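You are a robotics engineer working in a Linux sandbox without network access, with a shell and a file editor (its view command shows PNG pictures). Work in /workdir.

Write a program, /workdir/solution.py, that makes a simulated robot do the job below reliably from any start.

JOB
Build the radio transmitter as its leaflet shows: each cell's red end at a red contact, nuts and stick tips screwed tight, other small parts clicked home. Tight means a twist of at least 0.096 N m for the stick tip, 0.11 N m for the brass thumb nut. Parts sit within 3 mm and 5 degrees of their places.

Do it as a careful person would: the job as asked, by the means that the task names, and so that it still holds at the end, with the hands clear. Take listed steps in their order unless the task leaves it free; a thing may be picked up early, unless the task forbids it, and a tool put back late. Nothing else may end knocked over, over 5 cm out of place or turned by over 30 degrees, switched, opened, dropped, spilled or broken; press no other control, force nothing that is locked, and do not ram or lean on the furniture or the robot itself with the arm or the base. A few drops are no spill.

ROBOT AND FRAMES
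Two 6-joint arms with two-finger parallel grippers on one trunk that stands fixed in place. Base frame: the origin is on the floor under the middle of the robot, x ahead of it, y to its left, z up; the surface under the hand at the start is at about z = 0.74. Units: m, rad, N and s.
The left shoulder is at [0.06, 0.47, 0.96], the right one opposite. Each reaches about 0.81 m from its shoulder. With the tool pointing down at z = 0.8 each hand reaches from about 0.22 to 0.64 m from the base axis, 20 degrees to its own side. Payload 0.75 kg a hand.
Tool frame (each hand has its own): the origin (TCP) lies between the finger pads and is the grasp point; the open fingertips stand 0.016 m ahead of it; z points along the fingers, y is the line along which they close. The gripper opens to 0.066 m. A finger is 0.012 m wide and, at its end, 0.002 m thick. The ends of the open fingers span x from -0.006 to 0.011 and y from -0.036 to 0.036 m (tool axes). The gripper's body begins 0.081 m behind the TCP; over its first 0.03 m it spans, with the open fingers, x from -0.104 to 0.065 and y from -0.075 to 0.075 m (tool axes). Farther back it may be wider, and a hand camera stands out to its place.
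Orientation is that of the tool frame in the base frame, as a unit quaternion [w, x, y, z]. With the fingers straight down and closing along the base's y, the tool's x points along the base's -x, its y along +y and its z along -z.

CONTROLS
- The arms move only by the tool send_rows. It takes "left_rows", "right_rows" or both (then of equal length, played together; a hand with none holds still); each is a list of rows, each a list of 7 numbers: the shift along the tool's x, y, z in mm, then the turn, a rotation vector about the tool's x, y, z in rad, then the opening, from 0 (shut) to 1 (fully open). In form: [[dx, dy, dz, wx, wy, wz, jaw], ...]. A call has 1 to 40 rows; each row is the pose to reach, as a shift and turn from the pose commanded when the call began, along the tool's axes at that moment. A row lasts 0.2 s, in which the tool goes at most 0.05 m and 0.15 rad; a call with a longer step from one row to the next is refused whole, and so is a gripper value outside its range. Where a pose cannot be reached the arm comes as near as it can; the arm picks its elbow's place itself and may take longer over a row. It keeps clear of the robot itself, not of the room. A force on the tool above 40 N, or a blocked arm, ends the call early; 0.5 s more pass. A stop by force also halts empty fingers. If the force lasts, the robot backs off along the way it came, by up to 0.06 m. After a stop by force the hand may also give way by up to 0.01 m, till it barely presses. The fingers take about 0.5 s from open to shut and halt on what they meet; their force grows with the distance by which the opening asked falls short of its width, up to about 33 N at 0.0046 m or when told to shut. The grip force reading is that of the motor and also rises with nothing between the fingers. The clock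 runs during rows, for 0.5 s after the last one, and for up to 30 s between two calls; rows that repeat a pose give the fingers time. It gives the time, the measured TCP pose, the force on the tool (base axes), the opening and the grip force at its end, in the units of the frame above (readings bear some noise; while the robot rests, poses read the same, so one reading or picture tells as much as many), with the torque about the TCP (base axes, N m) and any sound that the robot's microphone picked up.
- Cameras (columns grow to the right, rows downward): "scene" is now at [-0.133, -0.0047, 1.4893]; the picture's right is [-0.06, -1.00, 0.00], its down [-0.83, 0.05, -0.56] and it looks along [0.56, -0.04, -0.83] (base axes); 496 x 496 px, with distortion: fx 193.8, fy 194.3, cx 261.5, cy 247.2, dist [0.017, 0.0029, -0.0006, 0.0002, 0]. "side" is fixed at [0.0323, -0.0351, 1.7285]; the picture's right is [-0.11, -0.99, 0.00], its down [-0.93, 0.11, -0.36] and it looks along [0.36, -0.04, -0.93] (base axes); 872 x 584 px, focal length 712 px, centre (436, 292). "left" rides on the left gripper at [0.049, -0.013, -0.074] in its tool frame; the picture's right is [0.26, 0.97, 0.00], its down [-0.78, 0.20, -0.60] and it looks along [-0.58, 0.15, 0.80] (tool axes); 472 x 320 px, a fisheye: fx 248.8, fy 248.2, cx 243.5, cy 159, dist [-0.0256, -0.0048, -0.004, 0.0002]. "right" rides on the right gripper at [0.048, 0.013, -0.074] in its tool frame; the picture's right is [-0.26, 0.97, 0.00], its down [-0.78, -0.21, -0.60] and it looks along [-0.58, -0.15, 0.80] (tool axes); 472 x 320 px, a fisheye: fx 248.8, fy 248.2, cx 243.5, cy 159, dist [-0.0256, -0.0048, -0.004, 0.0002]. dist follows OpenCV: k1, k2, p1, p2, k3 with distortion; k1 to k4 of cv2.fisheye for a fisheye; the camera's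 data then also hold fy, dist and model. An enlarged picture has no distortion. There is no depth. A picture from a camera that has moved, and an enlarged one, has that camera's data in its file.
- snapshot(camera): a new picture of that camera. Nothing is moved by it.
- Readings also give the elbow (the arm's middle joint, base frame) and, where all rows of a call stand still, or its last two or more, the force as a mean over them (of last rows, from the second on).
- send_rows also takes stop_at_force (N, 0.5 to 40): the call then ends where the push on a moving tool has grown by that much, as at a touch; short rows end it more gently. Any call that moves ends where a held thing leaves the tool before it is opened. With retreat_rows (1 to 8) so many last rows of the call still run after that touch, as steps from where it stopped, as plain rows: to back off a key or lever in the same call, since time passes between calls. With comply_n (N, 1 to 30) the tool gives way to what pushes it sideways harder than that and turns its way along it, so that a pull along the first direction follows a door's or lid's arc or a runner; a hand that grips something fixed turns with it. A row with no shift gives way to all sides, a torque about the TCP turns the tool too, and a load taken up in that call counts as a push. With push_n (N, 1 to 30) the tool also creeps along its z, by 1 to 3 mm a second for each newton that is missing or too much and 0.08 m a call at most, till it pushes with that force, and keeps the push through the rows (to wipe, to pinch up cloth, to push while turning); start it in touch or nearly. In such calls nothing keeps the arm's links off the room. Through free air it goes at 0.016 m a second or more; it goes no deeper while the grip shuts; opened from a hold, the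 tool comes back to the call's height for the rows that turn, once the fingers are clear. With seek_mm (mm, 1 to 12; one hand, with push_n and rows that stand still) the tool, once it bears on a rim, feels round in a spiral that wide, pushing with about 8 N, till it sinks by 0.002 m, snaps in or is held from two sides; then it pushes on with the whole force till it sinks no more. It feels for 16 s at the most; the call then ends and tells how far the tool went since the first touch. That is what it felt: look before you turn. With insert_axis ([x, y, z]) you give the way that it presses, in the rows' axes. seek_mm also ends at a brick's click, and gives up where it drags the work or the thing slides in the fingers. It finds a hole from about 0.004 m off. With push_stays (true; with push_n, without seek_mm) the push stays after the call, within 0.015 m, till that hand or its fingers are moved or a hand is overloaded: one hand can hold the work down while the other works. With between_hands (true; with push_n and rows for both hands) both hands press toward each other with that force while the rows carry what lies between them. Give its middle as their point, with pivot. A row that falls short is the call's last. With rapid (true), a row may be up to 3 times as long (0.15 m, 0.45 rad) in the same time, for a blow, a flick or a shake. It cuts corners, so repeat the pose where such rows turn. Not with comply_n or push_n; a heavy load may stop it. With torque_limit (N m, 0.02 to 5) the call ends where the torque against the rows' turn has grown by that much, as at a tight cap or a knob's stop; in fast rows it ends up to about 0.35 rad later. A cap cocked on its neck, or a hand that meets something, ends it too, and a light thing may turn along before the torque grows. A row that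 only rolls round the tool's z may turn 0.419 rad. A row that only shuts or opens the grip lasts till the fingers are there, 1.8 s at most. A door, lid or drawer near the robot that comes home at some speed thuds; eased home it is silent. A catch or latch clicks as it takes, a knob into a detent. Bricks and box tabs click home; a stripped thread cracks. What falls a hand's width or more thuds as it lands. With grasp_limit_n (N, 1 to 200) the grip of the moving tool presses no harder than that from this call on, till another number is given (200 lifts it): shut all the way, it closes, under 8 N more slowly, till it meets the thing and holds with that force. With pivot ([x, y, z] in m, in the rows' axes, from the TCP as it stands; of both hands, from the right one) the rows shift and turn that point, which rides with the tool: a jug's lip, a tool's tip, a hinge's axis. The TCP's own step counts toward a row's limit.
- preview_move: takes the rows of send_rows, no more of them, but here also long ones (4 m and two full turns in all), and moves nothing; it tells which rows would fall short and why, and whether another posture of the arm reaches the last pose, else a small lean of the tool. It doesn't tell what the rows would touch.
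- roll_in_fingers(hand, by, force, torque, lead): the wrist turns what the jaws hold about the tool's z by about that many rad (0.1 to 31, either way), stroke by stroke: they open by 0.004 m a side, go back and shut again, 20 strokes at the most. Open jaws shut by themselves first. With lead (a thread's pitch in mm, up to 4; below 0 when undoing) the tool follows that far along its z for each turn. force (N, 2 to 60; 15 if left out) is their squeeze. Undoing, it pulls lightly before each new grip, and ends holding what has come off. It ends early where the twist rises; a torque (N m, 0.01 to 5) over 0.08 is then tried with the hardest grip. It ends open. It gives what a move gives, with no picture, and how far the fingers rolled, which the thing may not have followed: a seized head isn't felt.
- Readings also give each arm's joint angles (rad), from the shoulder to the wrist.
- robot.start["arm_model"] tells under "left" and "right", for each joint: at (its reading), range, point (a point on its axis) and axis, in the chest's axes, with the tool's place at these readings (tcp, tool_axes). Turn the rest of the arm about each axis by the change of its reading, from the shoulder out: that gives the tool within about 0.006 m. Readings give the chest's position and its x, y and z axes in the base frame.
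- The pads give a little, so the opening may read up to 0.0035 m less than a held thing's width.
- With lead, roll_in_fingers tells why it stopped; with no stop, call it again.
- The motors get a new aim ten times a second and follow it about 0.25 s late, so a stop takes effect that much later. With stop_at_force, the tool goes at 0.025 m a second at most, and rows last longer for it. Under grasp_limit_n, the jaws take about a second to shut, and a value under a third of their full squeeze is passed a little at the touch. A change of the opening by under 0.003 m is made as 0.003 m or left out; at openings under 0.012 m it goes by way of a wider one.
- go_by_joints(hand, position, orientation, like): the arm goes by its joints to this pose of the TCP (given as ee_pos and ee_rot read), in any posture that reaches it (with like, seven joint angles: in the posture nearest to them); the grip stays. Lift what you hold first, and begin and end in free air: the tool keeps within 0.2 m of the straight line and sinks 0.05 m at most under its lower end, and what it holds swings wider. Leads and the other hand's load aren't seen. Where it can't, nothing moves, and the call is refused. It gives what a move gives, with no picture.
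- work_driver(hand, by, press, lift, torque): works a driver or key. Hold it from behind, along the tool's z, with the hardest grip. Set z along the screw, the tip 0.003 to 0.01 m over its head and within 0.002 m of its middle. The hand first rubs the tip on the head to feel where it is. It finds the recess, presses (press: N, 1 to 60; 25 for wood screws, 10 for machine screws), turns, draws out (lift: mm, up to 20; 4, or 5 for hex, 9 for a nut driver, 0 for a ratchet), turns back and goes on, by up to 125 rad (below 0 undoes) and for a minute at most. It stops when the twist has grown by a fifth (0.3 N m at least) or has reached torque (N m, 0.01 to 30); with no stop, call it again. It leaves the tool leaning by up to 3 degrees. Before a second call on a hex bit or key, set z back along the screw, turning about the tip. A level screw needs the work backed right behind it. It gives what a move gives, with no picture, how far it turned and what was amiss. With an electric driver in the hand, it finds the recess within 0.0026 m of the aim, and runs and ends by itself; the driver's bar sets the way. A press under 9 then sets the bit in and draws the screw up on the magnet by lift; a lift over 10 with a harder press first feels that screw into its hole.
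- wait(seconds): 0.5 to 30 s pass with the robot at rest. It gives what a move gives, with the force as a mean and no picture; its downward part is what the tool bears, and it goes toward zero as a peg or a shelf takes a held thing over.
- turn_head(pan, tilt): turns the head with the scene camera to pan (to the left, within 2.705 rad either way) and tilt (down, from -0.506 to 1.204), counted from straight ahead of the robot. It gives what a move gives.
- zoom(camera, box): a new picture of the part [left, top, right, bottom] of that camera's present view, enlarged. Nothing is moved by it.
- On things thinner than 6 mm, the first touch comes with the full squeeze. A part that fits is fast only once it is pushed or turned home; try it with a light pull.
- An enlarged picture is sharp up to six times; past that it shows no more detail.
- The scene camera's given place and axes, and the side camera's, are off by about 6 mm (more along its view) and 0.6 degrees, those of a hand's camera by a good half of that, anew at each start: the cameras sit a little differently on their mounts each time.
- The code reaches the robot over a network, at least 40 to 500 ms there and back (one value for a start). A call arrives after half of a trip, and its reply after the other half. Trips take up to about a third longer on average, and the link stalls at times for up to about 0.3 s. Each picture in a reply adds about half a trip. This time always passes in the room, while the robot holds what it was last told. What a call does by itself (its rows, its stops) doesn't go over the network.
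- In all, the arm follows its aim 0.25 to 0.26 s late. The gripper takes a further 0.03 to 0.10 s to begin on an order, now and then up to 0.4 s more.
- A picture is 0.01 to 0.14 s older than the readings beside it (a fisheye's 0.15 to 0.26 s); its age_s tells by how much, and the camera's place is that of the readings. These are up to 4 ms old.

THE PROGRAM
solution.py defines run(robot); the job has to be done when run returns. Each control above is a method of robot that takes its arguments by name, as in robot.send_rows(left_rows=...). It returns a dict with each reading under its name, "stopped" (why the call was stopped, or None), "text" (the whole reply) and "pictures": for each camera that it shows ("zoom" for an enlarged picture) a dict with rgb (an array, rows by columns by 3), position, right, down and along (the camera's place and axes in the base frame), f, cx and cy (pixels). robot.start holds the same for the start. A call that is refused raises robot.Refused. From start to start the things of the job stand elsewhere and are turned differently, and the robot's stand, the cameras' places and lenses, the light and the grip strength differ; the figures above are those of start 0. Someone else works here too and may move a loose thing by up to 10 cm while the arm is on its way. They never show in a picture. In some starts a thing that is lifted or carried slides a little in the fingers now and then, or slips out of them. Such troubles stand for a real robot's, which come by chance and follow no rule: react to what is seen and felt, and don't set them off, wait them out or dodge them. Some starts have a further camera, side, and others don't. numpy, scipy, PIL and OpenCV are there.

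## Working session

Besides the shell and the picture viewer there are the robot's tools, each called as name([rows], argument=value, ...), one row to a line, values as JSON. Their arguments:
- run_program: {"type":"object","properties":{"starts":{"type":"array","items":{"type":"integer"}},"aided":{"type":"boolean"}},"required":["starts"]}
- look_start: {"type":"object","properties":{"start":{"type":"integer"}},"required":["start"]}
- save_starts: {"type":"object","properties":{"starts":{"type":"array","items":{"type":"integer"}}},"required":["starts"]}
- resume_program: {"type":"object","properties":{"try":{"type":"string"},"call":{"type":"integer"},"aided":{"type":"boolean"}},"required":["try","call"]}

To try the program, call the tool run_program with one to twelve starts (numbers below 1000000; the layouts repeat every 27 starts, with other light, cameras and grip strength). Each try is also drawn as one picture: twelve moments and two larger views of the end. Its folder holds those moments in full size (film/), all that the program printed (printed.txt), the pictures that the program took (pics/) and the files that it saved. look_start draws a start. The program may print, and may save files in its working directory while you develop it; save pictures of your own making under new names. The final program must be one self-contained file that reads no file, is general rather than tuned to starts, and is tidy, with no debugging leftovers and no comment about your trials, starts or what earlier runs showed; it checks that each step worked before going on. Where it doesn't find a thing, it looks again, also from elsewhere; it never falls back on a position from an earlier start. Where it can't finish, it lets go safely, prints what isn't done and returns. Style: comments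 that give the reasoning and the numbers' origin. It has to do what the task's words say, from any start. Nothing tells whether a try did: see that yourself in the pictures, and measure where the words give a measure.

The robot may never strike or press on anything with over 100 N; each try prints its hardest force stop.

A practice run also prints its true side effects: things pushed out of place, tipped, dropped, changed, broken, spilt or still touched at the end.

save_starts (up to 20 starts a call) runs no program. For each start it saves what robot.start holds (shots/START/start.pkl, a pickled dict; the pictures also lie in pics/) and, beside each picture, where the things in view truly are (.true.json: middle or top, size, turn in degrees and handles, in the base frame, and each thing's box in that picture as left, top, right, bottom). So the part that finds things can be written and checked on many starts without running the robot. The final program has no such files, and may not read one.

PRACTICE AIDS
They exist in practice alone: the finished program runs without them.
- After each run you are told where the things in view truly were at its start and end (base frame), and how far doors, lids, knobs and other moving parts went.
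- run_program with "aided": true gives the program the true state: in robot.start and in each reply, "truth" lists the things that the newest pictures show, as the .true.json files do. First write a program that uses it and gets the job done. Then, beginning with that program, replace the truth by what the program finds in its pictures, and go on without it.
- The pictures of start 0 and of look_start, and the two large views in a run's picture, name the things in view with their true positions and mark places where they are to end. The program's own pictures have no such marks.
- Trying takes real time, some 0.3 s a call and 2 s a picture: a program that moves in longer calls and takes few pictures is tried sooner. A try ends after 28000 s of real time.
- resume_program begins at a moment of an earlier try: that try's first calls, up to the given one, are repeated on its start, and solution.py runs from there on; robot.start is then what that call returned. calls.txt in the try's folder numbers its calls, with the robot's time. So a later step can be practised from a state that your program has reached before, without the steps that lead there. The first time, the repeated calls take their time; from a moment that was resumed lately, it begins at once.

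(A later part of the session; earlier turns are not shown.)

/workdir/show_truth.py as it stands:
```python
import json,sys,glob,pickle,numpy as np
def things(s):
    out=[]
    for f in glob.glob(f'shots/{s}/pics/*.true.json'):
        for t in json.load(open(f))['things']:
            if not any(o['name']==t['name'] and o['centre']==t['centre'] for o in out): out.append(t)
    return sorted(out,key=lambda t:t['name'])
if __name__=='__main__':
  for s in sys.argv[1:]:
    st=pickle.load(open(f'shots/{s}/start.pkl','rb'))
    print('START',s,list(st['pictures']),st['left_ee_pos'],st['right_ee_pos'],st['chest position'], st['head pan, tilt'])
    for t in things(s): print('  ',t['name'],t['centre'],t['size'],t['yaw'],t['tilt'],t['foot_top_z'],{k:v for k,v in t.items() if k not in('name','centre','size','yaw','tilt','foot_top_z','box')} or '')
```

run_program(starts=[0], aided=true)

```text
start 0: the program ran to its end; ended at 5 s after 12 calls; force stops 0; side effects: none; picture: runs/003_start0/film.png
truly, at the start (base frame, m): stick unit middle [0.496, -0.273, 0.776], turned -136.0 degrees; stick unit middle [0.566, -0.212, 0.776], turned -177.0 degrees; transmitter cover middle [0.51, 0.185, 0.773], turned 0.0 degrees; lithium cell middle [0.337, 0.114, 0.757], turned -77.0 degrees; stick tip middle [0.349, -0.157, 0.754], turned 111.0 degrees; trim knob middle [0.584, 0.046, 0.756], turned 93.0 degrees; brass thumb nut middle [0.297, -0.303, 0.754], turned -154.0 degrees; lithium cell middle [0.372, 0.259, 0.757], turned 41.0 degrees; stick tip middle [0.32, -0.215, 0.758], turned -90.0 degrees; trim knob middle [0.527, -0.156, 0.756], turned -172.0 degrees; brass thumb nut middle [0.37, -0.265, 0.754], turned -90.0 degrees; display module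 middle [0.273, -0.13, 0.754], turned 31.0 degrees; radio module middle [0.587, -0.104, 0.76], turned -40.0 degrees; transmitter aerial middle [0.435, -0.275, 0.794], turned -90.0 degrees; grey project board middle [0.455, -0.02, 0.75], turned -90.0 degrees; transmitter case middle [0.485, -0.02, 0.773], turned -90.0 degrees
truly, at the end (base frame, m): stick unit middle [0.496, -0.273, 0.776], turned -136.0 degrees; stick unit middle [0.566, -0.212, 0.776], turned -177.0 degrees; transmitter cover middle [0.51, 0.185, 0.773], turned 0.0 degrees; lithium cell middle [0.337, 0.114, 0.757], turned -77.0 degrees; stick tip middle [0.349, -0.157, 0.754], turned 111.0 degrees; trim knob middle [0.584, 0.046, 0.756], turned 93.0 degrees; brass thumb nut middle [0.297, -0.303, 0.754], turned -154.0 degrees; lithium cell middle [0.372, 0.259, 0.757], turned 41.0 degrees; stick tip middle [0.32, -0.215, 0.758], turned -90.0 degrees; trim knob middle [0.527, -0.156, 0.756], turned -172.0 degrees; brass thumb nut middle [0.37, -0.265, 0.754], turned -90.0 degrees; display module middle [0.273, -0.13, 0.754], turned 31.0 degrees; radio module middle [0.587, -0.104, 0.76], turned -40.0 degrees; transmitter aerial middle [0.435, -0.275, 0.794], turned -90.0 degrees; dusting brush middle [0.34, 0.465, 0.783], turned -90.0 degrees; flux jar middle [0.345, 0.365, 0.765], turned -90.0 degrees
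1.525, 0.0, 1.421, 0.414]
right_elbow: [0.1711, -0.4211, 1.241]
chest position: [-0.0003, 0.0002, 0.96]
chest axes: [[1.0, 0.0001, 0.0], [-0.0001, 1.0, 0.0], [0.0, 0.0, 1.0]]
head pan, tilt: [-0.063, 0.981]
[]
time_s: 3.3
left_ee_pos: [0.3503, 0.3994, 0.9938]
left_ee_rot: [-0.01, 0.0, 1.0, 0.003]
left_contact_force: [2.6, -0.2, 0.0]
left_ft_torque: [0.08, 0.08, -0.03]
left_gripper_width: 0.066
left_finger_force: 0.0
left_joint angles: [0.239, -0.159, 0.0, 1.972, 0.0, 1.349, 0.239]
left_elbow: [0.071, 0.4672, 1.2658]
right_ee_pos: [0.3502, -0.4488, 0.9948]
right_ee_rot: [-0.009, -0.002, 1.0, 0.0]
right_contact_force: [1.9, -0.2, 0.2]
right_ft_torque: [-0.04, 0.07, 0.02]
right_gripper_width: 0.066
right_finger_force: 0.1
right_joint angles: [0.073, -0.185, 0.0, 1.997, 0.0, 1.349, 0.07]
right_elbow: [0.063, -0.47, 1.266]
chest position: [-0.0003, 0.0002, 0.96]
chest axes: [[1.0, -0.0001, 0.0], [0.0001, 1.0, 0.0], [0.0, 0.0, 1.0]]
head pan, tilt: [-0.063, 0.981]
taken
3.65 times; it has an f, cx and cy of its own (584, 872, 3) 2598.9 804.6 1065.8
3.65 times; it has an f, cx and cy of its own (584, 872, 3) 2598.9 257.1 1065.8
5.08 times; it has an f, cx and cy of its own (584, 872, 3) 3615.8 644.2 543.4
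4.03 times; it has an f, cx and cy of its own (584, 872, 3) 2867.7 1154.9 511.5
4.17 times; it has an f, cx and cy of its own (584, 872, 3) 2970.2 85.6 592.3
4.36 times; it has an f, cx and cy of its own (584, 872, 3) 3104.4 69.8 82.7
5.81 times; it has an f, cx and cy of its own (584, 872, 3) 4139.2 1430.1 -74.2
4.73 times; it has an f, cx and cy of its own (496, 496, 3) 916.9 243.1 586.8
time_s: 5.0
left_ee_pos: [0.3501, 0.3994, 0.9937]
left_ee_rot: [-0.01, 0.0, 1.0, 0.003]
left_contact_force: [2.9, -1.2, 0.4]
left_mean force: [2.98, -0.43, 0.31]
left_ft_torque: [0.04, 0.06, 0.0]
left_gripper_width: 0.066
left_finger_force: 0.1
left_joint angles: [0.239, -0.159, 0.0, 1.972, 0.0, 1.349, 0.239]
left_elbow: [0.071, 0.4672, 1.2658]
right_ee_pos: [0.3497, -0.449, 0.9946]
right_ee_rot: [-0.009, -0.002, 1.0, 0.0]
right_contact_force: [2.9, 0.9, 0.7]
right_mean force: [2.54, 0.61, 0.7]
right_ft_torque: [0.0, 0.08, 0.04]
right_gripper_width: 0.066
right_finger_force: 0.1
right_joint angles: [0.072, -0.187, 0.0, 2.0, 0.0, 1.347, 0.068]
right_elbow: [0.063, -0.47, 1.266]
left joints allow a turn about the tool's z of: [3.142, -2.793]
chest position: [-0.0003, 0.0002, 0.96]
chest axes: [[1.0, 0.0, 0.0], [0.0, 1.0, 0.0], [0.0, 0.0, 1.0]]
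head pan, tilt: [-0.063, 0.981]
[]
```

```bash
cd /workdir; ls -R runs/003_start0; head -5 runs/003_start0/printed.txt; cat runs/003_start0/calls.txt | cut -c1-200
```

```text
runs/003_start0:
calls.txt
film
film.png
pics
printed.txt
solution.py

runs/003_start0/film:
00_0s.png
01_0s.png
02_0s.png
03_0s.png
04_0s.png
05_0s.png
06_5s.png
07_5s.png
08_5s.png
09_5s.png
10_5s.png
11_5s.png

runs/003_start0/pics:
000_left.json
000_left.png
000_right.json
000_right.png
000_scene.json
000_scene.png
000_side.json
000_side.png
003_side.json
003_side.png
004_zoom.json
004_zoom.png
005_zoom.json
005_zoom.png
006_zoom.json
006_zoom.png
007_zoom.json
007_zoom.png
008_zoom.json
008_zoom.png
009_zoom.json
009_zoom.png
010_zoom.json
010_zoom.png
011_zoom.json
011_zoom.png
/workdir/runs/003_start0 ['.link', 'solution.py', 'printed.txt', 'pics'] 3.13.15 (main, Aug  5 2026, 12:25:43) [GCC 15.3.0] 2
['Refused', 'start']
time_s: 2.0
left_ee_pos: [0.3506, 0.3994, 0.9941]
left_ee_rot: [-0.01, 0.0, 1.0, 0.003]
1 2.0 s go_by_joints
2 3.3 s go_by_joints
3 3.3 s snapshot
4 3.4 s zoom
5 3.5 s zoom
6 3.7 s zoom
7 3.8 s zoom
8 3.9 s zoom
9 4.0 s zoom
10 4.1 s zoom
11 4.2 s zoom
12 5.0 s send_rows
```

View /workdir/runs/003_start0/film.png

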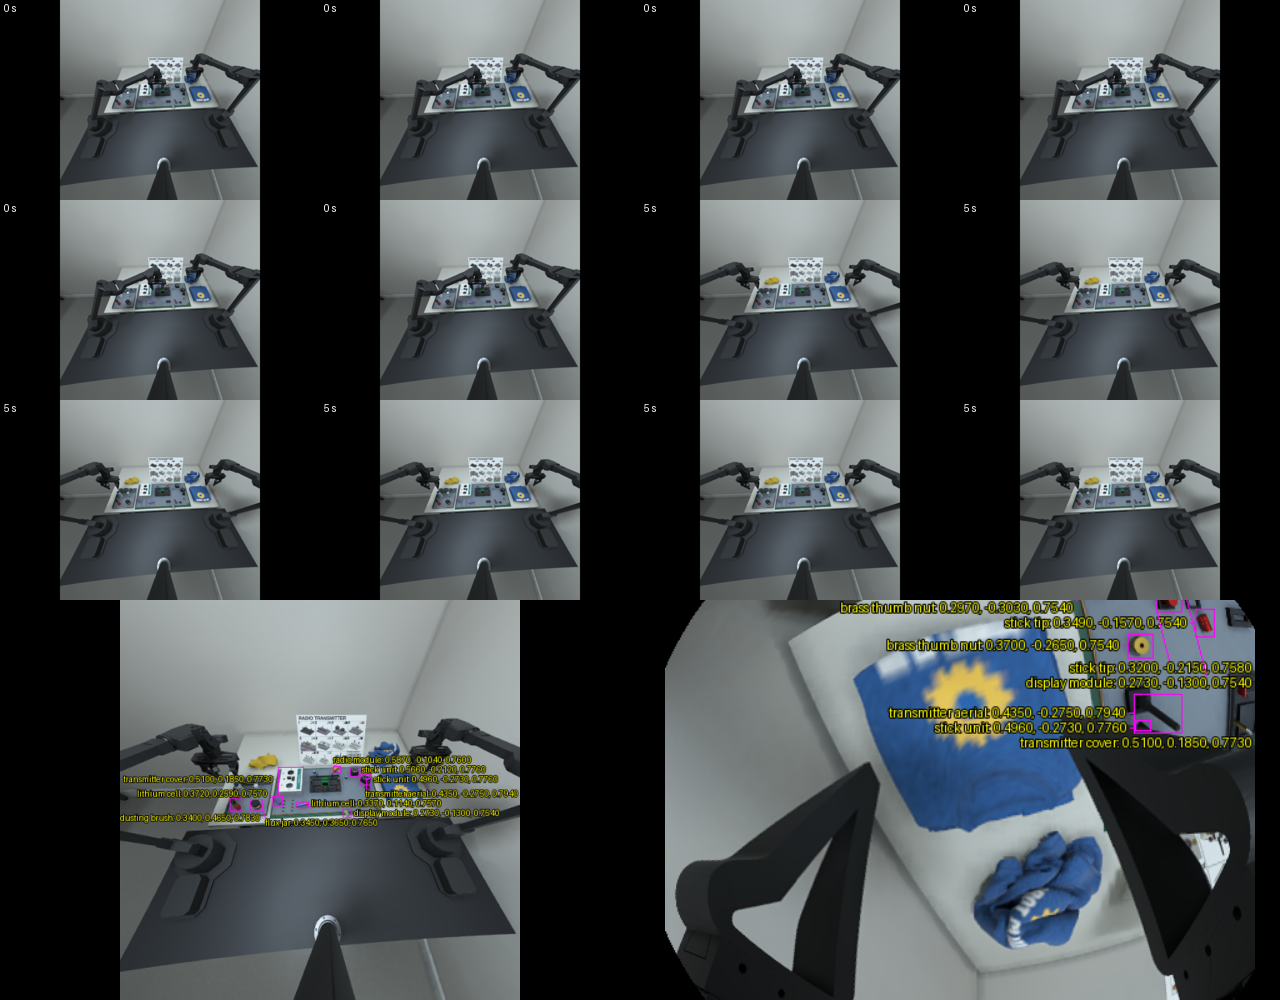

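View /workdir/runs/003_start0/pics/011_zoom.png

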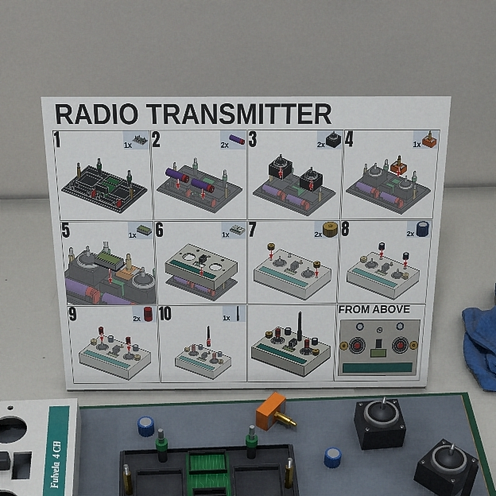

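View /workdir/runs/003_start0/pics/004_zoom.png

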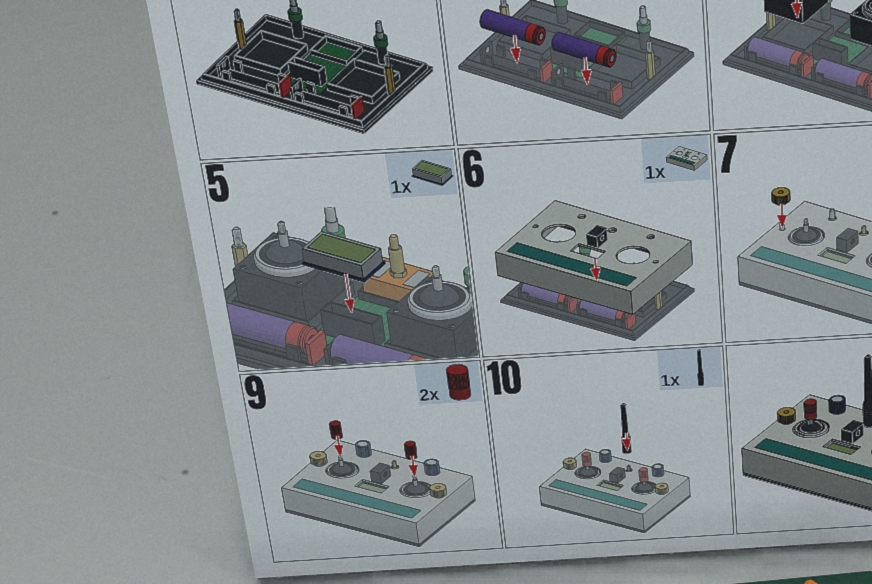

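View /workdir/runs/003_start0/pics/005_zoom.png

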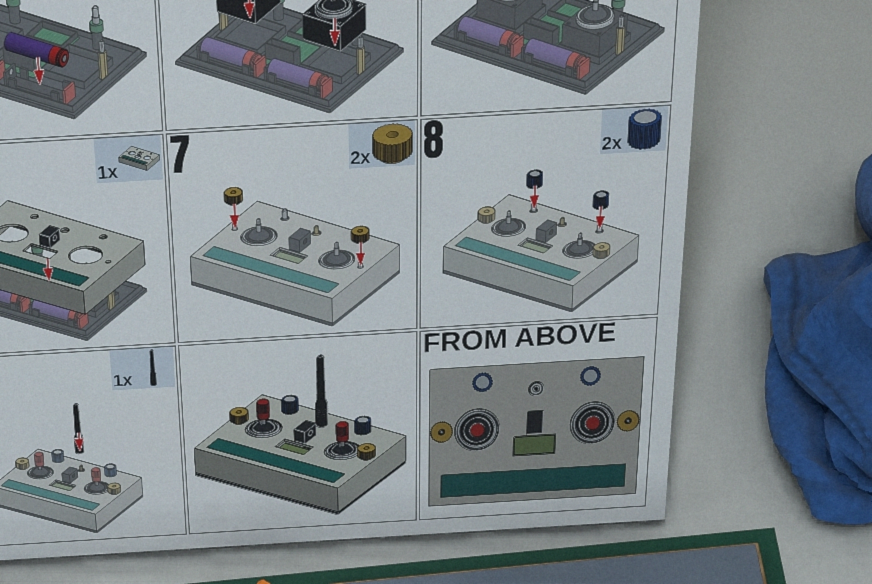

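View /workdir/runs/003_start0/pics/006_zoom.png

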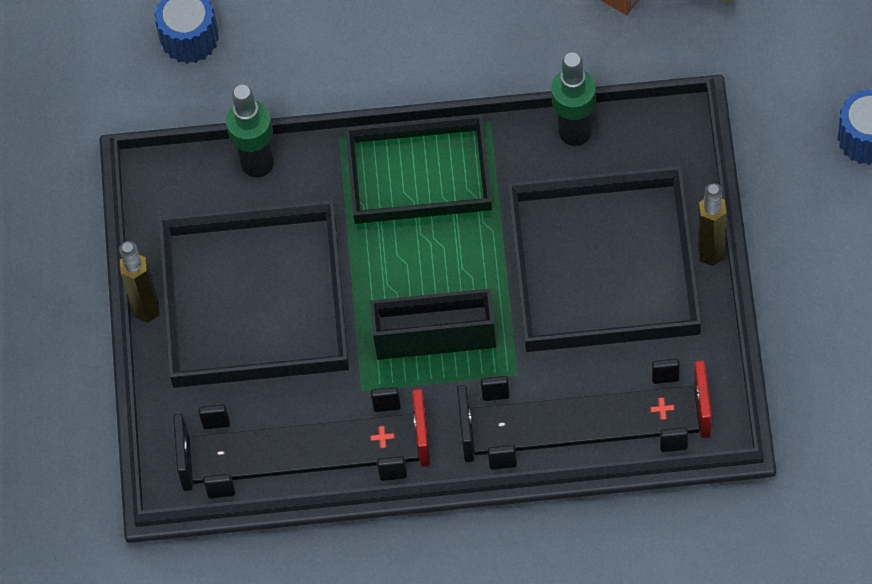

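View /workdir/runs/003_start0/pics/007_zoom.png

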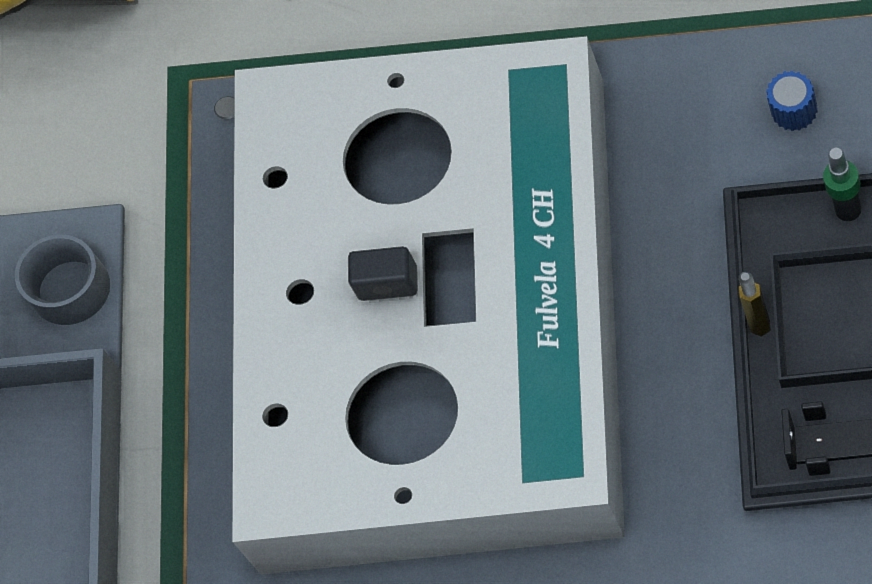

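View /workdir/runs/003_start0/pics/008_zoom.png

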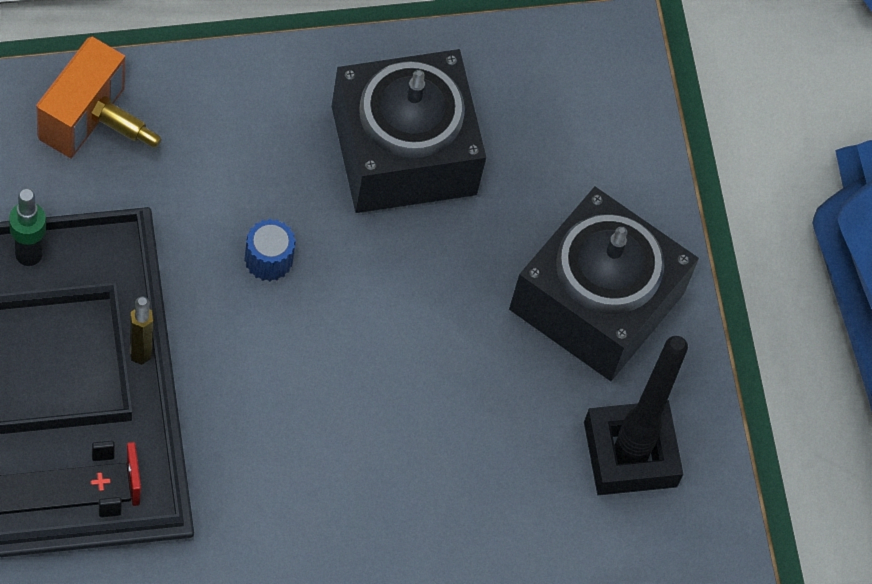

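View /workdir/runs/003_start0/pics/009_zoom.png

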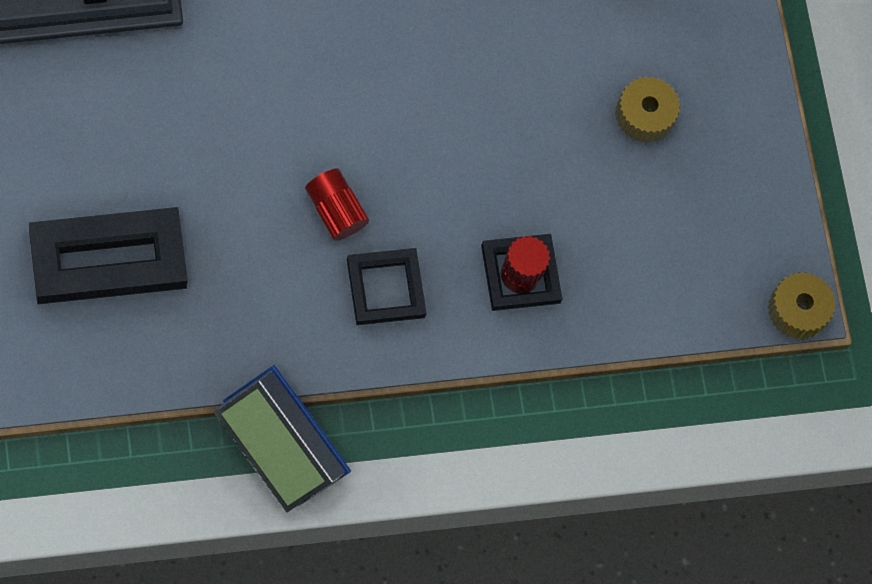

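```bash
cd /workdir; cat > mont.py <<'E'
import sys,cv2,numpy as np
def mont(ims,cols,out,w=None):
    ims=[cv2.imread(i) if isinstance(i,str) else i for i in ims]
    if w: ims=[cv2.resize(i,(w,round(i.shape[0]*w/i.shape[1])),interpolation=cv2.INTER_AREA if i.shape[1]>w else cv2.INTER_CUBIC) for i in ims]
    H=max(i.shape[0] for i in ims);W=max(i.shape[1] for i in ims)
    rows=(len(ims)+cols-1)//cols
    M=np.zeros((H*rows,W*cols,3),np.uint8)
    for k,i in enumerate(ims): M[k//cols*H:k//cols*H+i.shape[0],k%cols*W:k%cols*W+i.shape[1]]=i
    cv2.imwrite(out,M)
if __name__=='__main__':
    mont(sys.argv[4:],int(sys.argv[2]),sys.argv[1],int(sys.argv[3]) or None)
E
python3 mont.py /tmp/m.png 3 520 $(for s in 1 2 3 6 11 17 21 24 26; do echo shots/$s/pics/000_side.png; done)
```

```text
(no output)
```

View /tmp/m.png

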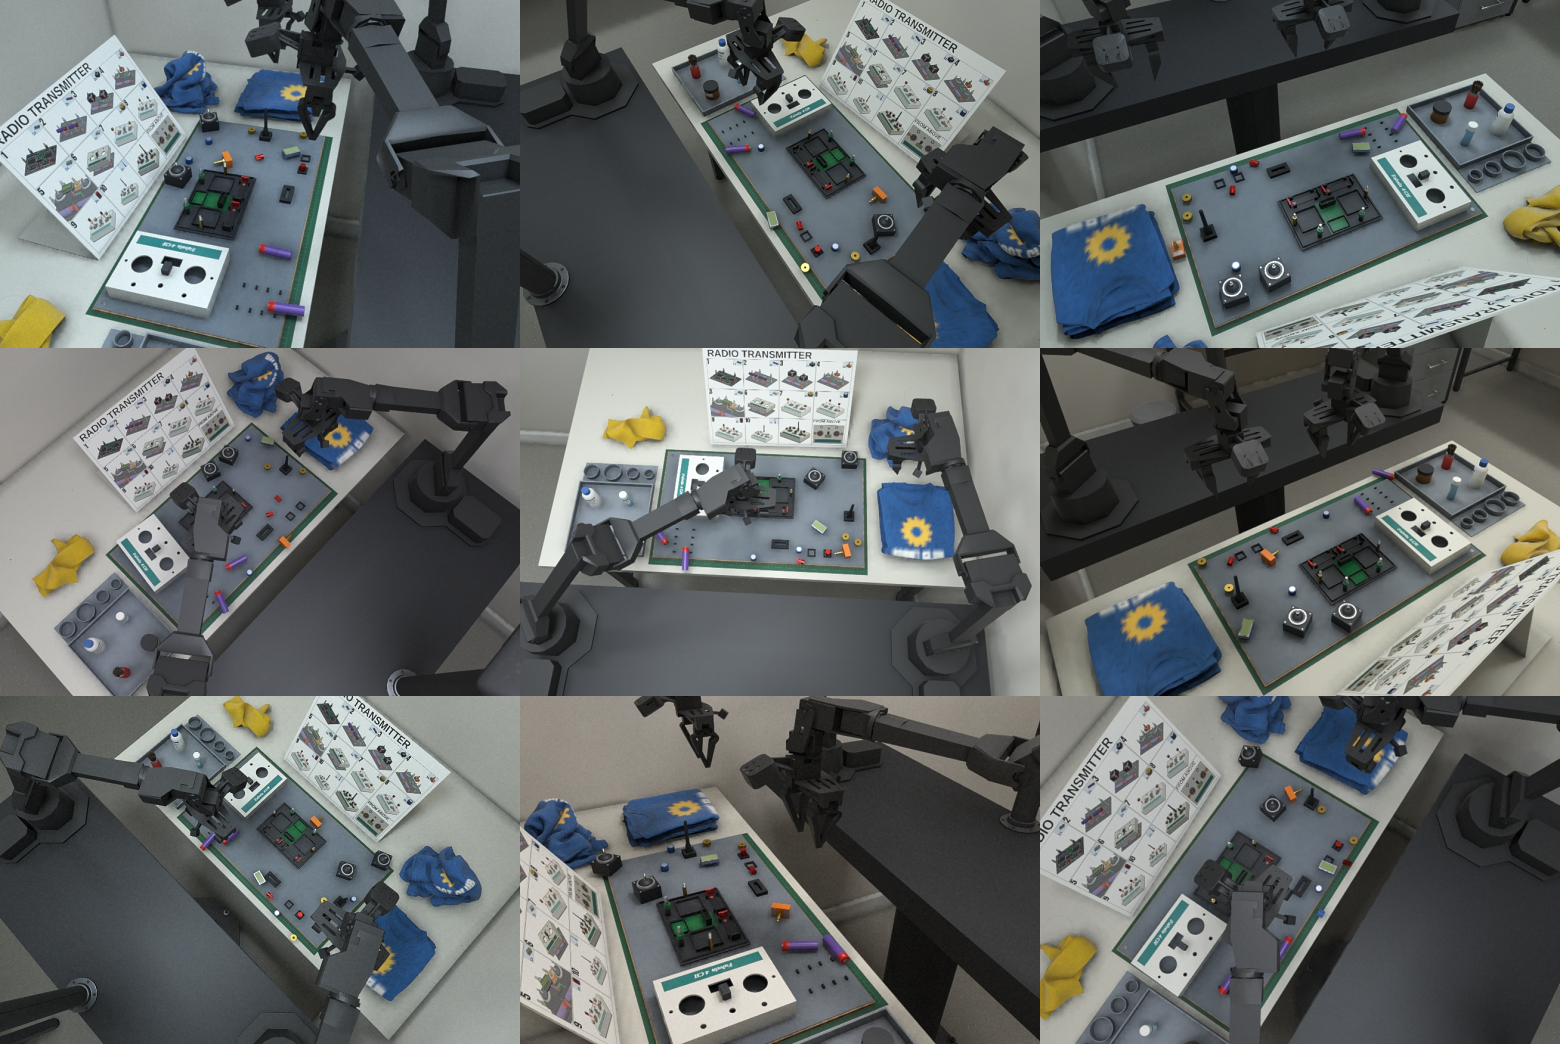

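save_starts(starts=[27,30,48,53,100,1001,5003,77777,123456,999999])

```text
shots/27: start.pkl, pics/000_scene.true.json, pics/000_right.true.json, pics/000_left.true.json, pics/000_side.true.json
shots/30: start.pkl, pics/000_scene.true.json, pics/000_right.true.json, pics/000_left.true.json, pics/000_side.true.json
shots/48: start.pkl, pics/000_scene.true.json, pics/000_right.true.json, pics/000_left.true.json, pics/000_side.true.json
shots/53: start.pkl, pics/000_scene.true.json, pics/000_right.true.json, pics/000_left.true.json, pics/000_side.true.json
shots/100: start.pkl, pics/000_scene.true.json, pics/000_right.true.json, pics/000_left.true.json, pics/000_side.true.json
shots/1001: start.pkl, pics/000_scene.true.json, pics/000_right.true.json, pics/000_left.true.json, pics/000_side.true.json
shots/5003: start.pkl, pics/000_scene.true.json, pics/000_right.true.json, pics/000_left.true.json, pics/000_side.true.json
shots/77777: start.pkl, pics/000_scene.true.json, pics/000_right.true.json, pics/000_left.true.json, pics/000_side.true.json
shots/123456: start.pkl, pics/000_scene.true.json, pics/000_right.true.json, pics/000_left.true.json, pics/000_side.true.json
shots/999999: start.pkl, pics/000_scene.true.json, pics/000_right.true.json, pics/000_left.true.json, pics/000_side.true.json
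```

```bash
cd /workdir; cat > /tmp/a.py <<'E'
import sys; sys.path.insert(0,'/workdir')
from show_truth import *
np.set_printoptions(precision=4,suppress=True,linewidth=200)
from scipy.spatial.transform import Rotation as Rot
for s in [0,27,999999,3,30,21,48,26,53,19,100,2,1001,8,5003,17,77777,12,123456]:
    st=pickle.load(open(f'shots/{s}/start.pkl','rb'))
    T=things(s)
    P=st['pictures']
    q=st['right_ee_rot'];R=Rot.from_quat([*q[1:],q[0]]).as_matrix()
    r=P['right']
    print(s,s%27,[t['centre'] for t in T if t['name'] in('transmitter aerial','radio module')],st['right_ee_pos'],P['scene']['position'],P['scene']['f'],r['f'],r['cx'],r['cy'],r['rgb'].shape,R.T@(r['position']-st['right_ee_pos']),R.T@r['along'],P['side']['position'])
E
python3 /tmp/a.py
```

```text
0 0 [[0.587, -0.104, 0.76], [0.435, -0.275, 0.794]] [0.4381, -0.3022, 0.9919] [-0.133  -0.0047  1.4893] 193.8 248.8 243.5 159.0 (320, 472, 3) [ 0.0488  0.0125 -0.074 ] [-0.5761 -0.153   0.8029] [ 0.0323 -0.0351  1.7285]
27 0 [[0.587, -0.104, 0.76], [0.435, -0.275, 0.794]] [0.3392, -0.3067, 1.0702] [-0.1207  0.0012  1.5064] 225.1 248.8 243.5 159.0 (320, 472, 3) [ 0.0489  0.0132 -0.0743] [-0.5772 -0.153   0.8022] [0.2117 0.7246 1.3461]
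999999 0 [[0.587, -0.104, 0.76], [0.435, -0.275, 0.794]] [0.3486, -0.2301, 1.0657] [-0.1348 -0.013   1.4885] 235.8 248.8 243.5 159.0 (320, 472, 3) [ 0.0487  0.0137 -0.0741] [-0.5772 -0.1538  0.802 ] [ 0.8541 -0.3966  1.5109]
3 3 [[0.543, -0.342, 0.761], [0.535, -0.275, 0.794]] [0.3257, -0.309, 1.0145] [-0.1296  0.0062  1.4935] 219.3 248.8 243.5 159.0 (320, 472, 3) [ 0.0479  0.0128 -0.0742] [-0.5762 -0.1531  0.8028] [ 1.0113 -0.2754  1.5135]
30 3 [[0.543, -0.342, 0.761], [0.535, -0.275, 0.794]] [0.4623, -0.3135, 0.9828] [-0.1227 -0.0012  1.503 ] 228.7 248.8 243.5 159.0 (320, 472, 3) [ 0.048   0.0127 -0.0741] [-0.5773 -0.1514  0.8024] [0.4889 0.0257 1.7522]
21 21 [[0.632, -0.098, 0.76], [0.485, -0.325, 0.794]] [0.3481, -0.3487, 1.0589] [-0.139  -0.0134  1.4842] 213.0 248.8 243.5 159.0 (320, 472, 3) [ 0.0482  0.0118 -0.0741] [-0.5765 -0.1511  0.803 ] [ 0.2222 -0.2383  1.7713]
48 21 [[0.632, -0.098, 0.76], [0.485, -0.325, 0.794]] [0.3928, -0.2885, 1.0374] [-0.1355 -0.0085  1.487 ] 250.2 248.8 243.5 159.0 (320, 472, 3) [ 0.0492  0.0128 -0.0742] [-0.5782 -0.1512  0.8018] [0.046  0.0025 1.7274]
26 26 [[0.483, -0.325, 0.76], [0.435, -0.325, 0.794]] [0.3354, -0.3638, 1.0455] [-0.1248 -0.0128  1.5012] 256.0 248.8 243.5 159.0 (320, 472, 3) [ 0.0486  0.0124 -0.0742] [-0.5778 -0.1506  0.8021] [0.2265 0.0607 1.8074]
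53 26 [[0.483, -0.325, 0.76], [0.435, -0.325, 0.794]] [0.3643, -0.4361, 1.0436] [-0.1293 -0.0038  1.4937] 216.7 248.8 243.5 159.0 (320, 472, 3) [ 0.048   0.0129 -0.0743] [-0.5783 -0.1528  0.8015] [ 0.1379 -0.1121  1.779 ]
19 19 [[0.264, -0.152, 0.755], [0.435, -0.275, 0.794]] [0.4118, -0.3913, 1.0534] [-0.1367 -0.0143  1.4867] 208.5 248.8 243.5 159.0 (320, 472, 3) [ 0.0492  0.0128 -0.074 ] [-0.5773 -0.152   0.8023] [ 0.1774 -0.3629  1.7283]
100 19 [[0.264, -0.152, 0.755], [0.435, -0.275, 0.794]] [0.3901, -0.3491, 1.0649] [-0.1308 -0.0097  1.4925] 238.0 248.8 243.5 159.0 (320, 472, 3) [ 0.0492  0.0127 -0.0742] [-0.5751 -0.1535  0.8036] [ 0.0022 -0.2662  2.0595]
2 2 [[0.523, -0.181, 0.76], [0.435, -0.275, 0.794]] [0.454, -0.3506, 1.0205] [-0.1237  0.0035  1.5016] 259.5 248.8 243.5 159.0 (320, 472, 3) [ 0.0485  0.0135 -0.0744] [-0.5771 -0.1529  0.8022] [ 0.0627 -0.4646  1.6334]
1001 2 [[0.523, -0.181, 0.76], [0.435, -0.275, 0.794]] [0.3582, -0.2139, 0.9945] [-0.1368 -0.0078  1.4856] 191.6 248.8 243.5 159.0 (320, 472, 3) [ 0.0489  0.0122 -0.0742] [-0.5777 -0.1516  0.8021] [0.8359 0.5564 1.4161]
8 8 [[0.5, -0.273, 0.76], [0.435, -0.275, 0.794]] [0.386, -0.3051, 1.0843] [-0.1328  0.0032  1.4895] 221.2 248.8 243.5 159.0 (320, 472, 3) [ 0.0486  0.0131 -0.0741] [-0.5776 -0.1515  0.8022] [ 0.6467 -0.0145  2.1093]
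5003 8 [[0.5, -0.273, 0.76], [0.435, -0.275, 0.794]] [0.3615, -0.2085, 1.0502] [-0.1311 -0.001   1.4914] 232.0 248.8 243.5 159.0 (320, 472, 3) [ 0.0481  0.0129 -0.0742] [-0.5759 -0.1531  0.803 ] [0.7003 0.0245 2.0933]
17 17 [[0.367, -0.154, 0.76], [0.435, -0.275, 0.794]] [0.3542, -0.221, 0.9958] [-0.1268  0.0103  1.4979] 234.3 248.8 243.5 159.0 (320, 472, 3) [ 0.0489  0.0125 -0.0742] [-0.576  -0.1535  0.803 ] [ 0.9255 -0.4323  1.489 ]
77777 17 [[0.367, -0.154, 0.76], [0.435, -0.275, 0.794]] [0.4337, -0.3105, 0.996] [-0.1405  0.0062  1.4816] 207.9 248.8 243.5 159.0 (320, 472, 3) [ 0.0491  0.0132 -0.0742] [-0.5777 -0.1535  0.8017] [-0.0356 -0.0553  2.1097]
12 12 [[0.318, -0.009, 0.76], [0.435, -0.275, 0.794]] [0.3449, -0.2784, 0.9817] [-0.1294 -0.0119  1.4946] 221.3 248.8 243.5 159.0 (320, 472, 3) [ 0.0495  0.013  -0.074 ] [-0.5768 -0.1508  0.8028] [0.2511 0.6676 1.3569]
123456 12 [[0.318, -0.009, 0.76], [0.435, -0.275, 0.794]] [0.3454, -0.2347, 1.0405] [-0.1241 -0.0061  1.5012] 205.1 248.8 243.5 159.0 (320, 472, 3) [ 0.0491  0.0126 -0.0741] [-0.5765 -0.1512  0.803 ] [0.1029 0.6475 1.333 ]
```

```bash
cd /workdir; mkdir -p dev; cat > dev/base.py <<'E'
import numpy as np, os, time, sys, pickle, cv2
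from scipy.spatial.transform import Rotation as Rot
np.set_printoptions(precision=4,suppress=True,linewidth=200)
def q2R(q): return Rot.from_quat([q[1],q[2],q[3],q[0]]).as_matrix()
def R2q(R):
    q=Rot.from_matrix(R).as_quat(); return [float(q[3]),float(q[0]),float(q[1]),float(q[2])]
def rv(v): return cv2.Rodrigues(np.asarray(v,float))[0]
def logR(R): return Rot.from_matrix(R).as_rotvec()
def Rz(a): return rv([0,0,a])
def Ry(a): return rv([0,a,0])
def Rx(a): return rv([a,0,0])
D=np.pi/180
DOWN=np.diag([-1.,1,-1])
def tool(yaw,tilt=0,roll=0):
    """yaw of the camera's forward direction; tilt>0: fingers point forward"""
    return Rz(yaw*D)@Ry(-tilt*D)@Rx(roll*D)@DOWN
class Dev:
    def __init__(s,robot):
        s.robot=robot; s.r=robot.start; s.n=0; s.log=[]; s.jaw={'left':1.,'right':1.}
        s.t0=time.time()
    def call(s,name,**k):
        t=time.time()
        r=getattr(s.robot,name)(**k); s.n+=1
        if 'left_ee_pos' in r: s.r=r
        s.log.append(dict(name=name,k=k,r=r,last={a:b for a,b in s.r.items() if a!='pictures'},dt=time.time()-t))
        return r
    def save(s):
        pickle.dump(dict(start=s.robot.start,log=s.log),open('log.pkl','wb'))
    def pose(s,h): return np.array(s.r[h+'_ee_pos']),q2R(s.r[h+'_ee_rot'])
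    def goj(s,h,p,R): return s.call('go_by_joints',hand=h,position=[float(x) for x in p],orientation=R2q(R))
    def rel(s,h,dp,dR=None,jaw=None,step=0.03,astep=0.12,hold=1,**k):
        p,R=s.pose(h)
        d=R.T@np.asarray(dp,float); w=np.zeros(3) if dR is None else R.T@logR(dR)
        if jaw is not None: s.jaw[h]=jaw
        n=int(max(1,np.ceil(np.linalg.norm(d)/step),np.ceil(np.linalg.norm(w)/astep)))
        rows=[[*(d*1000*min(1,(i+1)/n)),*(w*min(1,(i+1)/n)),s.jaw[h]] for i in range(n+hold)]
        return s.call('send_rows',**{h+'_rows':[[float(x) for x in r] for r in rows]},**k)
    def to(s,h,p,R,it=1,**k):
        for i in range(it):
            p0,R0=s.pose(h); r=s.rel(h,np.asarray(p)-p0,R@R0.T,**k)
        return r
    def zoom(s,cam,c,z):
        W,H={'left':(472,320),'right':(472,320),'side':(872,584),'scene':(496,496)}[cam]
        w,h=W/z/2,H/z/2
        cx=min(max(c[0],w),W-w);cy=min(max(c[1],h),H-h)
        return s.call('zoom',camera=cam,box=[cx-w,cy-h,cx+w,cy+h])['pictures']['zoom']
    def snap(s,cam): return s.call('snapshot',camera=cam)['pictures'][cam]
def proj(p,X):
    X=np.atleast_2d(X)-p['position']; c=np.stack([X@p['right'],X@p['down'],X@p['along']],1)
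    x,y=c[:,0]/c[:,2],c[:,1]/c[:,2]
    m=p.get('model')
    if m=='fisheye':
        r=np.hypot(x,y)+1e-12;t=np.arctan(r);k=p['dist'];s=t*(1+k[0]*t**2+k[1]*t**4+k[2]*t**6+k[3]*t**8)/r;x,y=x*s,y*s
    elif m=='radial':
        k=p['dist'];r2=x*x+y*y;s=1+k[0]*r2+k[1]*r2**2+k[4]*r2**3
        x,y=x*s+2*k[2]*x*y+k[3]*(r2+2*x*x),y*s+k[2]*(r2+2*y*y)+2*k[3]*x*y
    return np.stack([p['f']*x+p['cx'],p.get('fy',p['f'])*y+p['cy']],1)
E
cat > solution.py <<'E'
import sys; sys.path.insert(0,'/workdir/dev')
from base import *
def run(robot):
    d=Dev(robot)
    side=robot.start['pictures']['side']
    d.goj('left',[0.35,0.40,1.0],DOWN)
    # gripper seen from several sides
    for R in (tool(0,80),tool(0,80)@Rz(90*D),tool(0,80)@Rz(-90*D)):
        r=d.goj('right',[0.5,-0.15,1.05],R)
        p,R=d.pose('right')
        d.zoom('side',proj(side,p-0.08*R[:,2])[0],2.6)
    d.goj('right',[0.45,-0.08,0.90],tool(45,20))
    d.snap('right')
    d.zoom('right',(236,160),1.3)
    d.zoom('right',(236,120),2.5)
    d.rel('right',[0,0,0],jaw=0.3,hold=4)
    d.snap('right')
    d.zoom('right',(236,160),2.5)
    d.rel('right',[0,0,0],jaw=0.,hold=4)
    d.snap('right')
    d.zoom('right',(236,160),2.5)
    d.zoom('right',(236,150),6)
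    for l in d.log: print(l['name'],round(l['dt'],2),{k:(v['f'],v['cx'],v['cy'],v['along']) for k,v in l['r']['pictures'].items()},list(l['r'].keys()) if l['name']=='zoom' else '')
    d.save()
E
```

```text
(no output)
```

run_program(starts=[0])

```text
start 0: the program ran to its end; ended at 18 s after 18 calls; force stops 0; side effects: none; picture: runs/005_start0/film.png
truly, at the start (base frame, m): stick unit middle [0.496, -0.273, 0.776], turned -136.0 degrees; stick unit middle [0.566, -0.212, 0.776], turned -177.0 degrees; transmitter cover middle [0.51, 0.185, 0.773], turned 0.0 degrees; lithium cell middle [0.337, 0.114, 0.757], turned -77.0 degrees; stick tip middle [0.349, -0.157, 0.754], turned 111.0 degrees; trim knob middle [0.584, 0.046, 0.756], turned 93.0 degrees; brass thumb nut middle [0.297, -0.303, 0.754], turned -154.0 degrees; lithium cell middle [0.372, 0.259, 0.757], turned 41.0 degrees; stick tip middle [0.32, -0.215, 0.758], turned -90.0 degrees; trim knob middle [0.527, -0.156, 0.756], turned -172.0 degrees; brass thumb nut middle [0.37, -0.265, 0.754], turned -90.0 degrees; display module middle [0.273, -0.13, 0.754], turned 31.0 degrees; radio module middle [0.587, -0.104, 0.76], turned -40.0 degrees; transmitter aerial middle [0.435, -0.275, 0.794], turned -90.0 degrees; grey project board middle [0.455, -0.02, 0.75], turned -90.0 degrees; transmitter case middle [0.485, -0.02, 0.773], turned -90.0 degrees
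truly, at the end (base frame, m): stick unit middle [0.496, -0.273, 0.776], turned -136.0 degrees; stick unit middle [0.566, -0.212, 0.776], turned -177.0 degrees; transmitter cover middle [0.51, 0.185, 0.773], turned 0.0 degrees; lithium cell middle [0.337, 0.114, 0.757], turned -77.0 degrees; stick tip middle [0.349, -0.157, 0.754], turned 111.0 degrees; trim knob middle [0.584, 0.046, 0.756], turned 93.0 degrees; brass thumb nut middle [0.297, -0.303, 0.754], turned -154.0 degrees; lithium cell middle [0.372, 0.259, 0.757], turned 41.0 degrees; stick tip middle [0.32, -0.215, 0.758], turned -90.0 degrees; trim knob middle [0.527, -0.156, 0.756], turned -172.0 degrees; brass thumb nut middle [0.37, -0.265, 0.754], turned -90.0 degrees; display module middle [0.273, -0.13, 0.754], turned 31.0 degrees; radio module middle [0.587, -0.104, 0.76], turned -40.0 degrees; transmitter aerial middle [0.435, -0.275, 0.794], turned -90.0 degrees; transmitter case middle [0.485, -0.02, 0.773], turned -90.0 degrees; grey project board middle [0.455, -0.02, 0.75], turned -90.0 degrees
go_by_joints 0.42 {} 
go_by_joints 0.66 {} 
zoom 0.65 {'zoom': (1851.2, 264.7, 613.6, array([ 0.3584, -0.0407, -0.9327]))} ['stopped', 'text', '2.60 times; it has an f, cx and cy of its own', 'pictures']
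go_by_joints 0.43 {} 
zoom 0.41 {'zoom': (1851.4, 265.8, 610.3, array([ 0.3584, -0.0407, -0.9327]))} ['stopped', 'text', '2.60 times; it has an f, cx and cy of its own', 'pictures']
go_by_joints 0.64 {} 
zoom 0.51 {'zoom': (1851.4, 266.1, 608.2, array([ 0.3584, -0.0407, -0.9327]))} ['stopped', 'text', '2.60 times; it has an f, cx and cy of its own', 'pictures']
go_by_joints 0.6 {} 
snapshot 0.33 {'right': (248.8, 243.5, 159.0, array([ 0.6736,  0.4686, -0.5715]))} 
zoom 0.42 {'zoom': (222.4, 252.2, 234.0, array([ 0.6736,  0.4686, -0.5715]))} ['stopped', 'text', '0.89 times; it has an f, cx and cy of its own', 'pictures']
zoom 0.48 {'zoom': (548.2, 256.9, 336.6, array([ 0.6736,  0.4686, -0.5715]))} ['stopped', 'text', '2.20 times; it has an f, cx and cy of its own', 'pictures']
send_rows 0.36 {} 
snapshot 0.45 {'right': (248.8, 243.5, 159.0, array([ 0.6775,  0.4632, -0.5713]))} 
zoom 0.31 {'zoom': (572.3, 256.7, 233.2, array([ 0.6775,  0.4632, -0.5713]))} ['stopped', 'text', '2.30 times; it has an f, cx and cy of its own', 'pictures']
send_rows 0.34 {} 
snapshot 0.32 {'right': (248.8, 243.5, 159.0, array([ 0.6758,  0.4613, -0.5749]))} 
zoom 0.3 {'zoom': (572.3, 256.7, 233.2, array([ 0.6758,  0.4613, -0.5748]))} ['stopped', 'text', '2.30 times; it has an f, cx and cy of its own', 'pictures']
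zoom 0.3 {'zoom': (1467.3, 281.9, 290.2, array([ 0.6758,  0.4613, -0.5748]))} ['stopped', 'text', '5.90 times; it has an f, cx and cy of its own', 'pictures']
```

```bash
cd /workdir; P=runs/005_start0/pics; ls $P | grep png | tr '\n' ' '; python3 mont.py /tmp/m.png 2 0 $P/003_zoom.png $P/005_zoom.png $P/007_zoom.png;  python3 mont.py /tmp/m2.png 3 0 $P/009_right.png $P/010_zoom.png $P/011_zoom.png $P/013_right.png $P/014_zoom.png $P/016_right.png $P/017_zoom.png $P/018_zoom.png
```

```text
000_left.png 000_right.png 000_scene.png 000_side.png 004_zoom.png 006_zoom.png 009_zoom.png 011_right.png 012_zoom.png 013_zoom.png 016_right.png 017_zoom.png 019_right.png 020_zoom.png 021_zoom.png [ WARN:0@0.008] global loadsave.cpp:275 findDecoder imread_('runs/005_start0/pics/003_zoom.png'): can't open/read file: check file path/integrity
[ WARN:0@0.008] global loadsave.cpp:275 findDecoder imread_('runs/005_start0/pics/005_zoom.png'): can't open/read file: check file path/integrity
[ WARN:0@0.008] global loadsave.cpp:275 findDecoder imread_('runs/005_start0/pics/007_zoom.png'): can't open/read file: check file path/integrity
Traceback (most recent call last):
  File "/workdir/mont.py", line 11, in <module>
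    mont(sys.argv[4:],int(sys.argv[2]),sys.argv[1],int(sys.argv[3]) or None)
    ~~~~^^^^^^^^^^^^^^^^^^^^^^^^^^^^^^^^^^^^^^^^^^^^^^^^^^^^^^^^^^^^^^^^^^^^
  File "/workdir/mont.py", line 5, in mont
    H=max(i.shape[0] for i in ims);W=max(i.shape[1] for i in ims)
  File "/workdir/mont.py", line 5, in <genexpr>
    H=max(i.shape[0] for i in ims);W=max(i.shape[1] for i in ims)
          ^^^^^^^
AttributeError: 'NoneType' object has no attribute 'shape'
[ WARN:0@0.007] global loadsave.cpp:275 findDecoder imread_('runs/005_start0/pics/009_right.png'): can't open/read file: check file path/integrity
[ WARN:0@0.007] global loadsave.cpp:275 findDecoder imread_('runs/005_start0/pics/010_zoom.png'): can't open/read file: check file path/integrity
[ WARN:0@0.007] global loadsave.cpp:275 findDecoder imread_('runs/005_start0/pics/011_zoom.png'): can't open/read file: check file path/integrity
[ WARN:0@0.007] global loadsave.cpp:275 findDecoder imread_('runs/005_start0/pics/013_right.png'): can't open/read file: check file path/integrity
[ WARN:0@0.007] global loadsave.cpp:275 findDecoder imread_('runs/005_start0/pics/014_zoom.png'): can't open/read file: check file path/integrity
[ WARN:0@0.021] global loadsave.cpp:275 findDecoder imread_('runs/005_start0/pics/018_zoom.png'): can't open/read file: check file path/integrity
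Traceback (most recent call last):
  File "/workdir/mont.py", line 11, in <module>
    mont(sys.argv[4:],int(sys.argv[2]),sys.argv[1],int(sys.argv[3]) or None)
    ~~~~^^^^^^^^^^^^^^^^^^^^^^^^^^^^^^^^^^^^^^^^^^^^^^^^^^^^^^^^^^^^^^^^^^^^
  File "/workdir/mont.py", line 5, in mont
    H=max(i.shape[0] for i in ims);W=max(i.shape[1] for i in ims)
  File "/workdir/mont.py", line 5, in <genexpr>
    H=max(i.shape[0] for i in ims);W=max(i.shape[1] for i in ims)
          ^^^^^^^
AttributeError: 'NoneType' object has no attribute 'shape'
```

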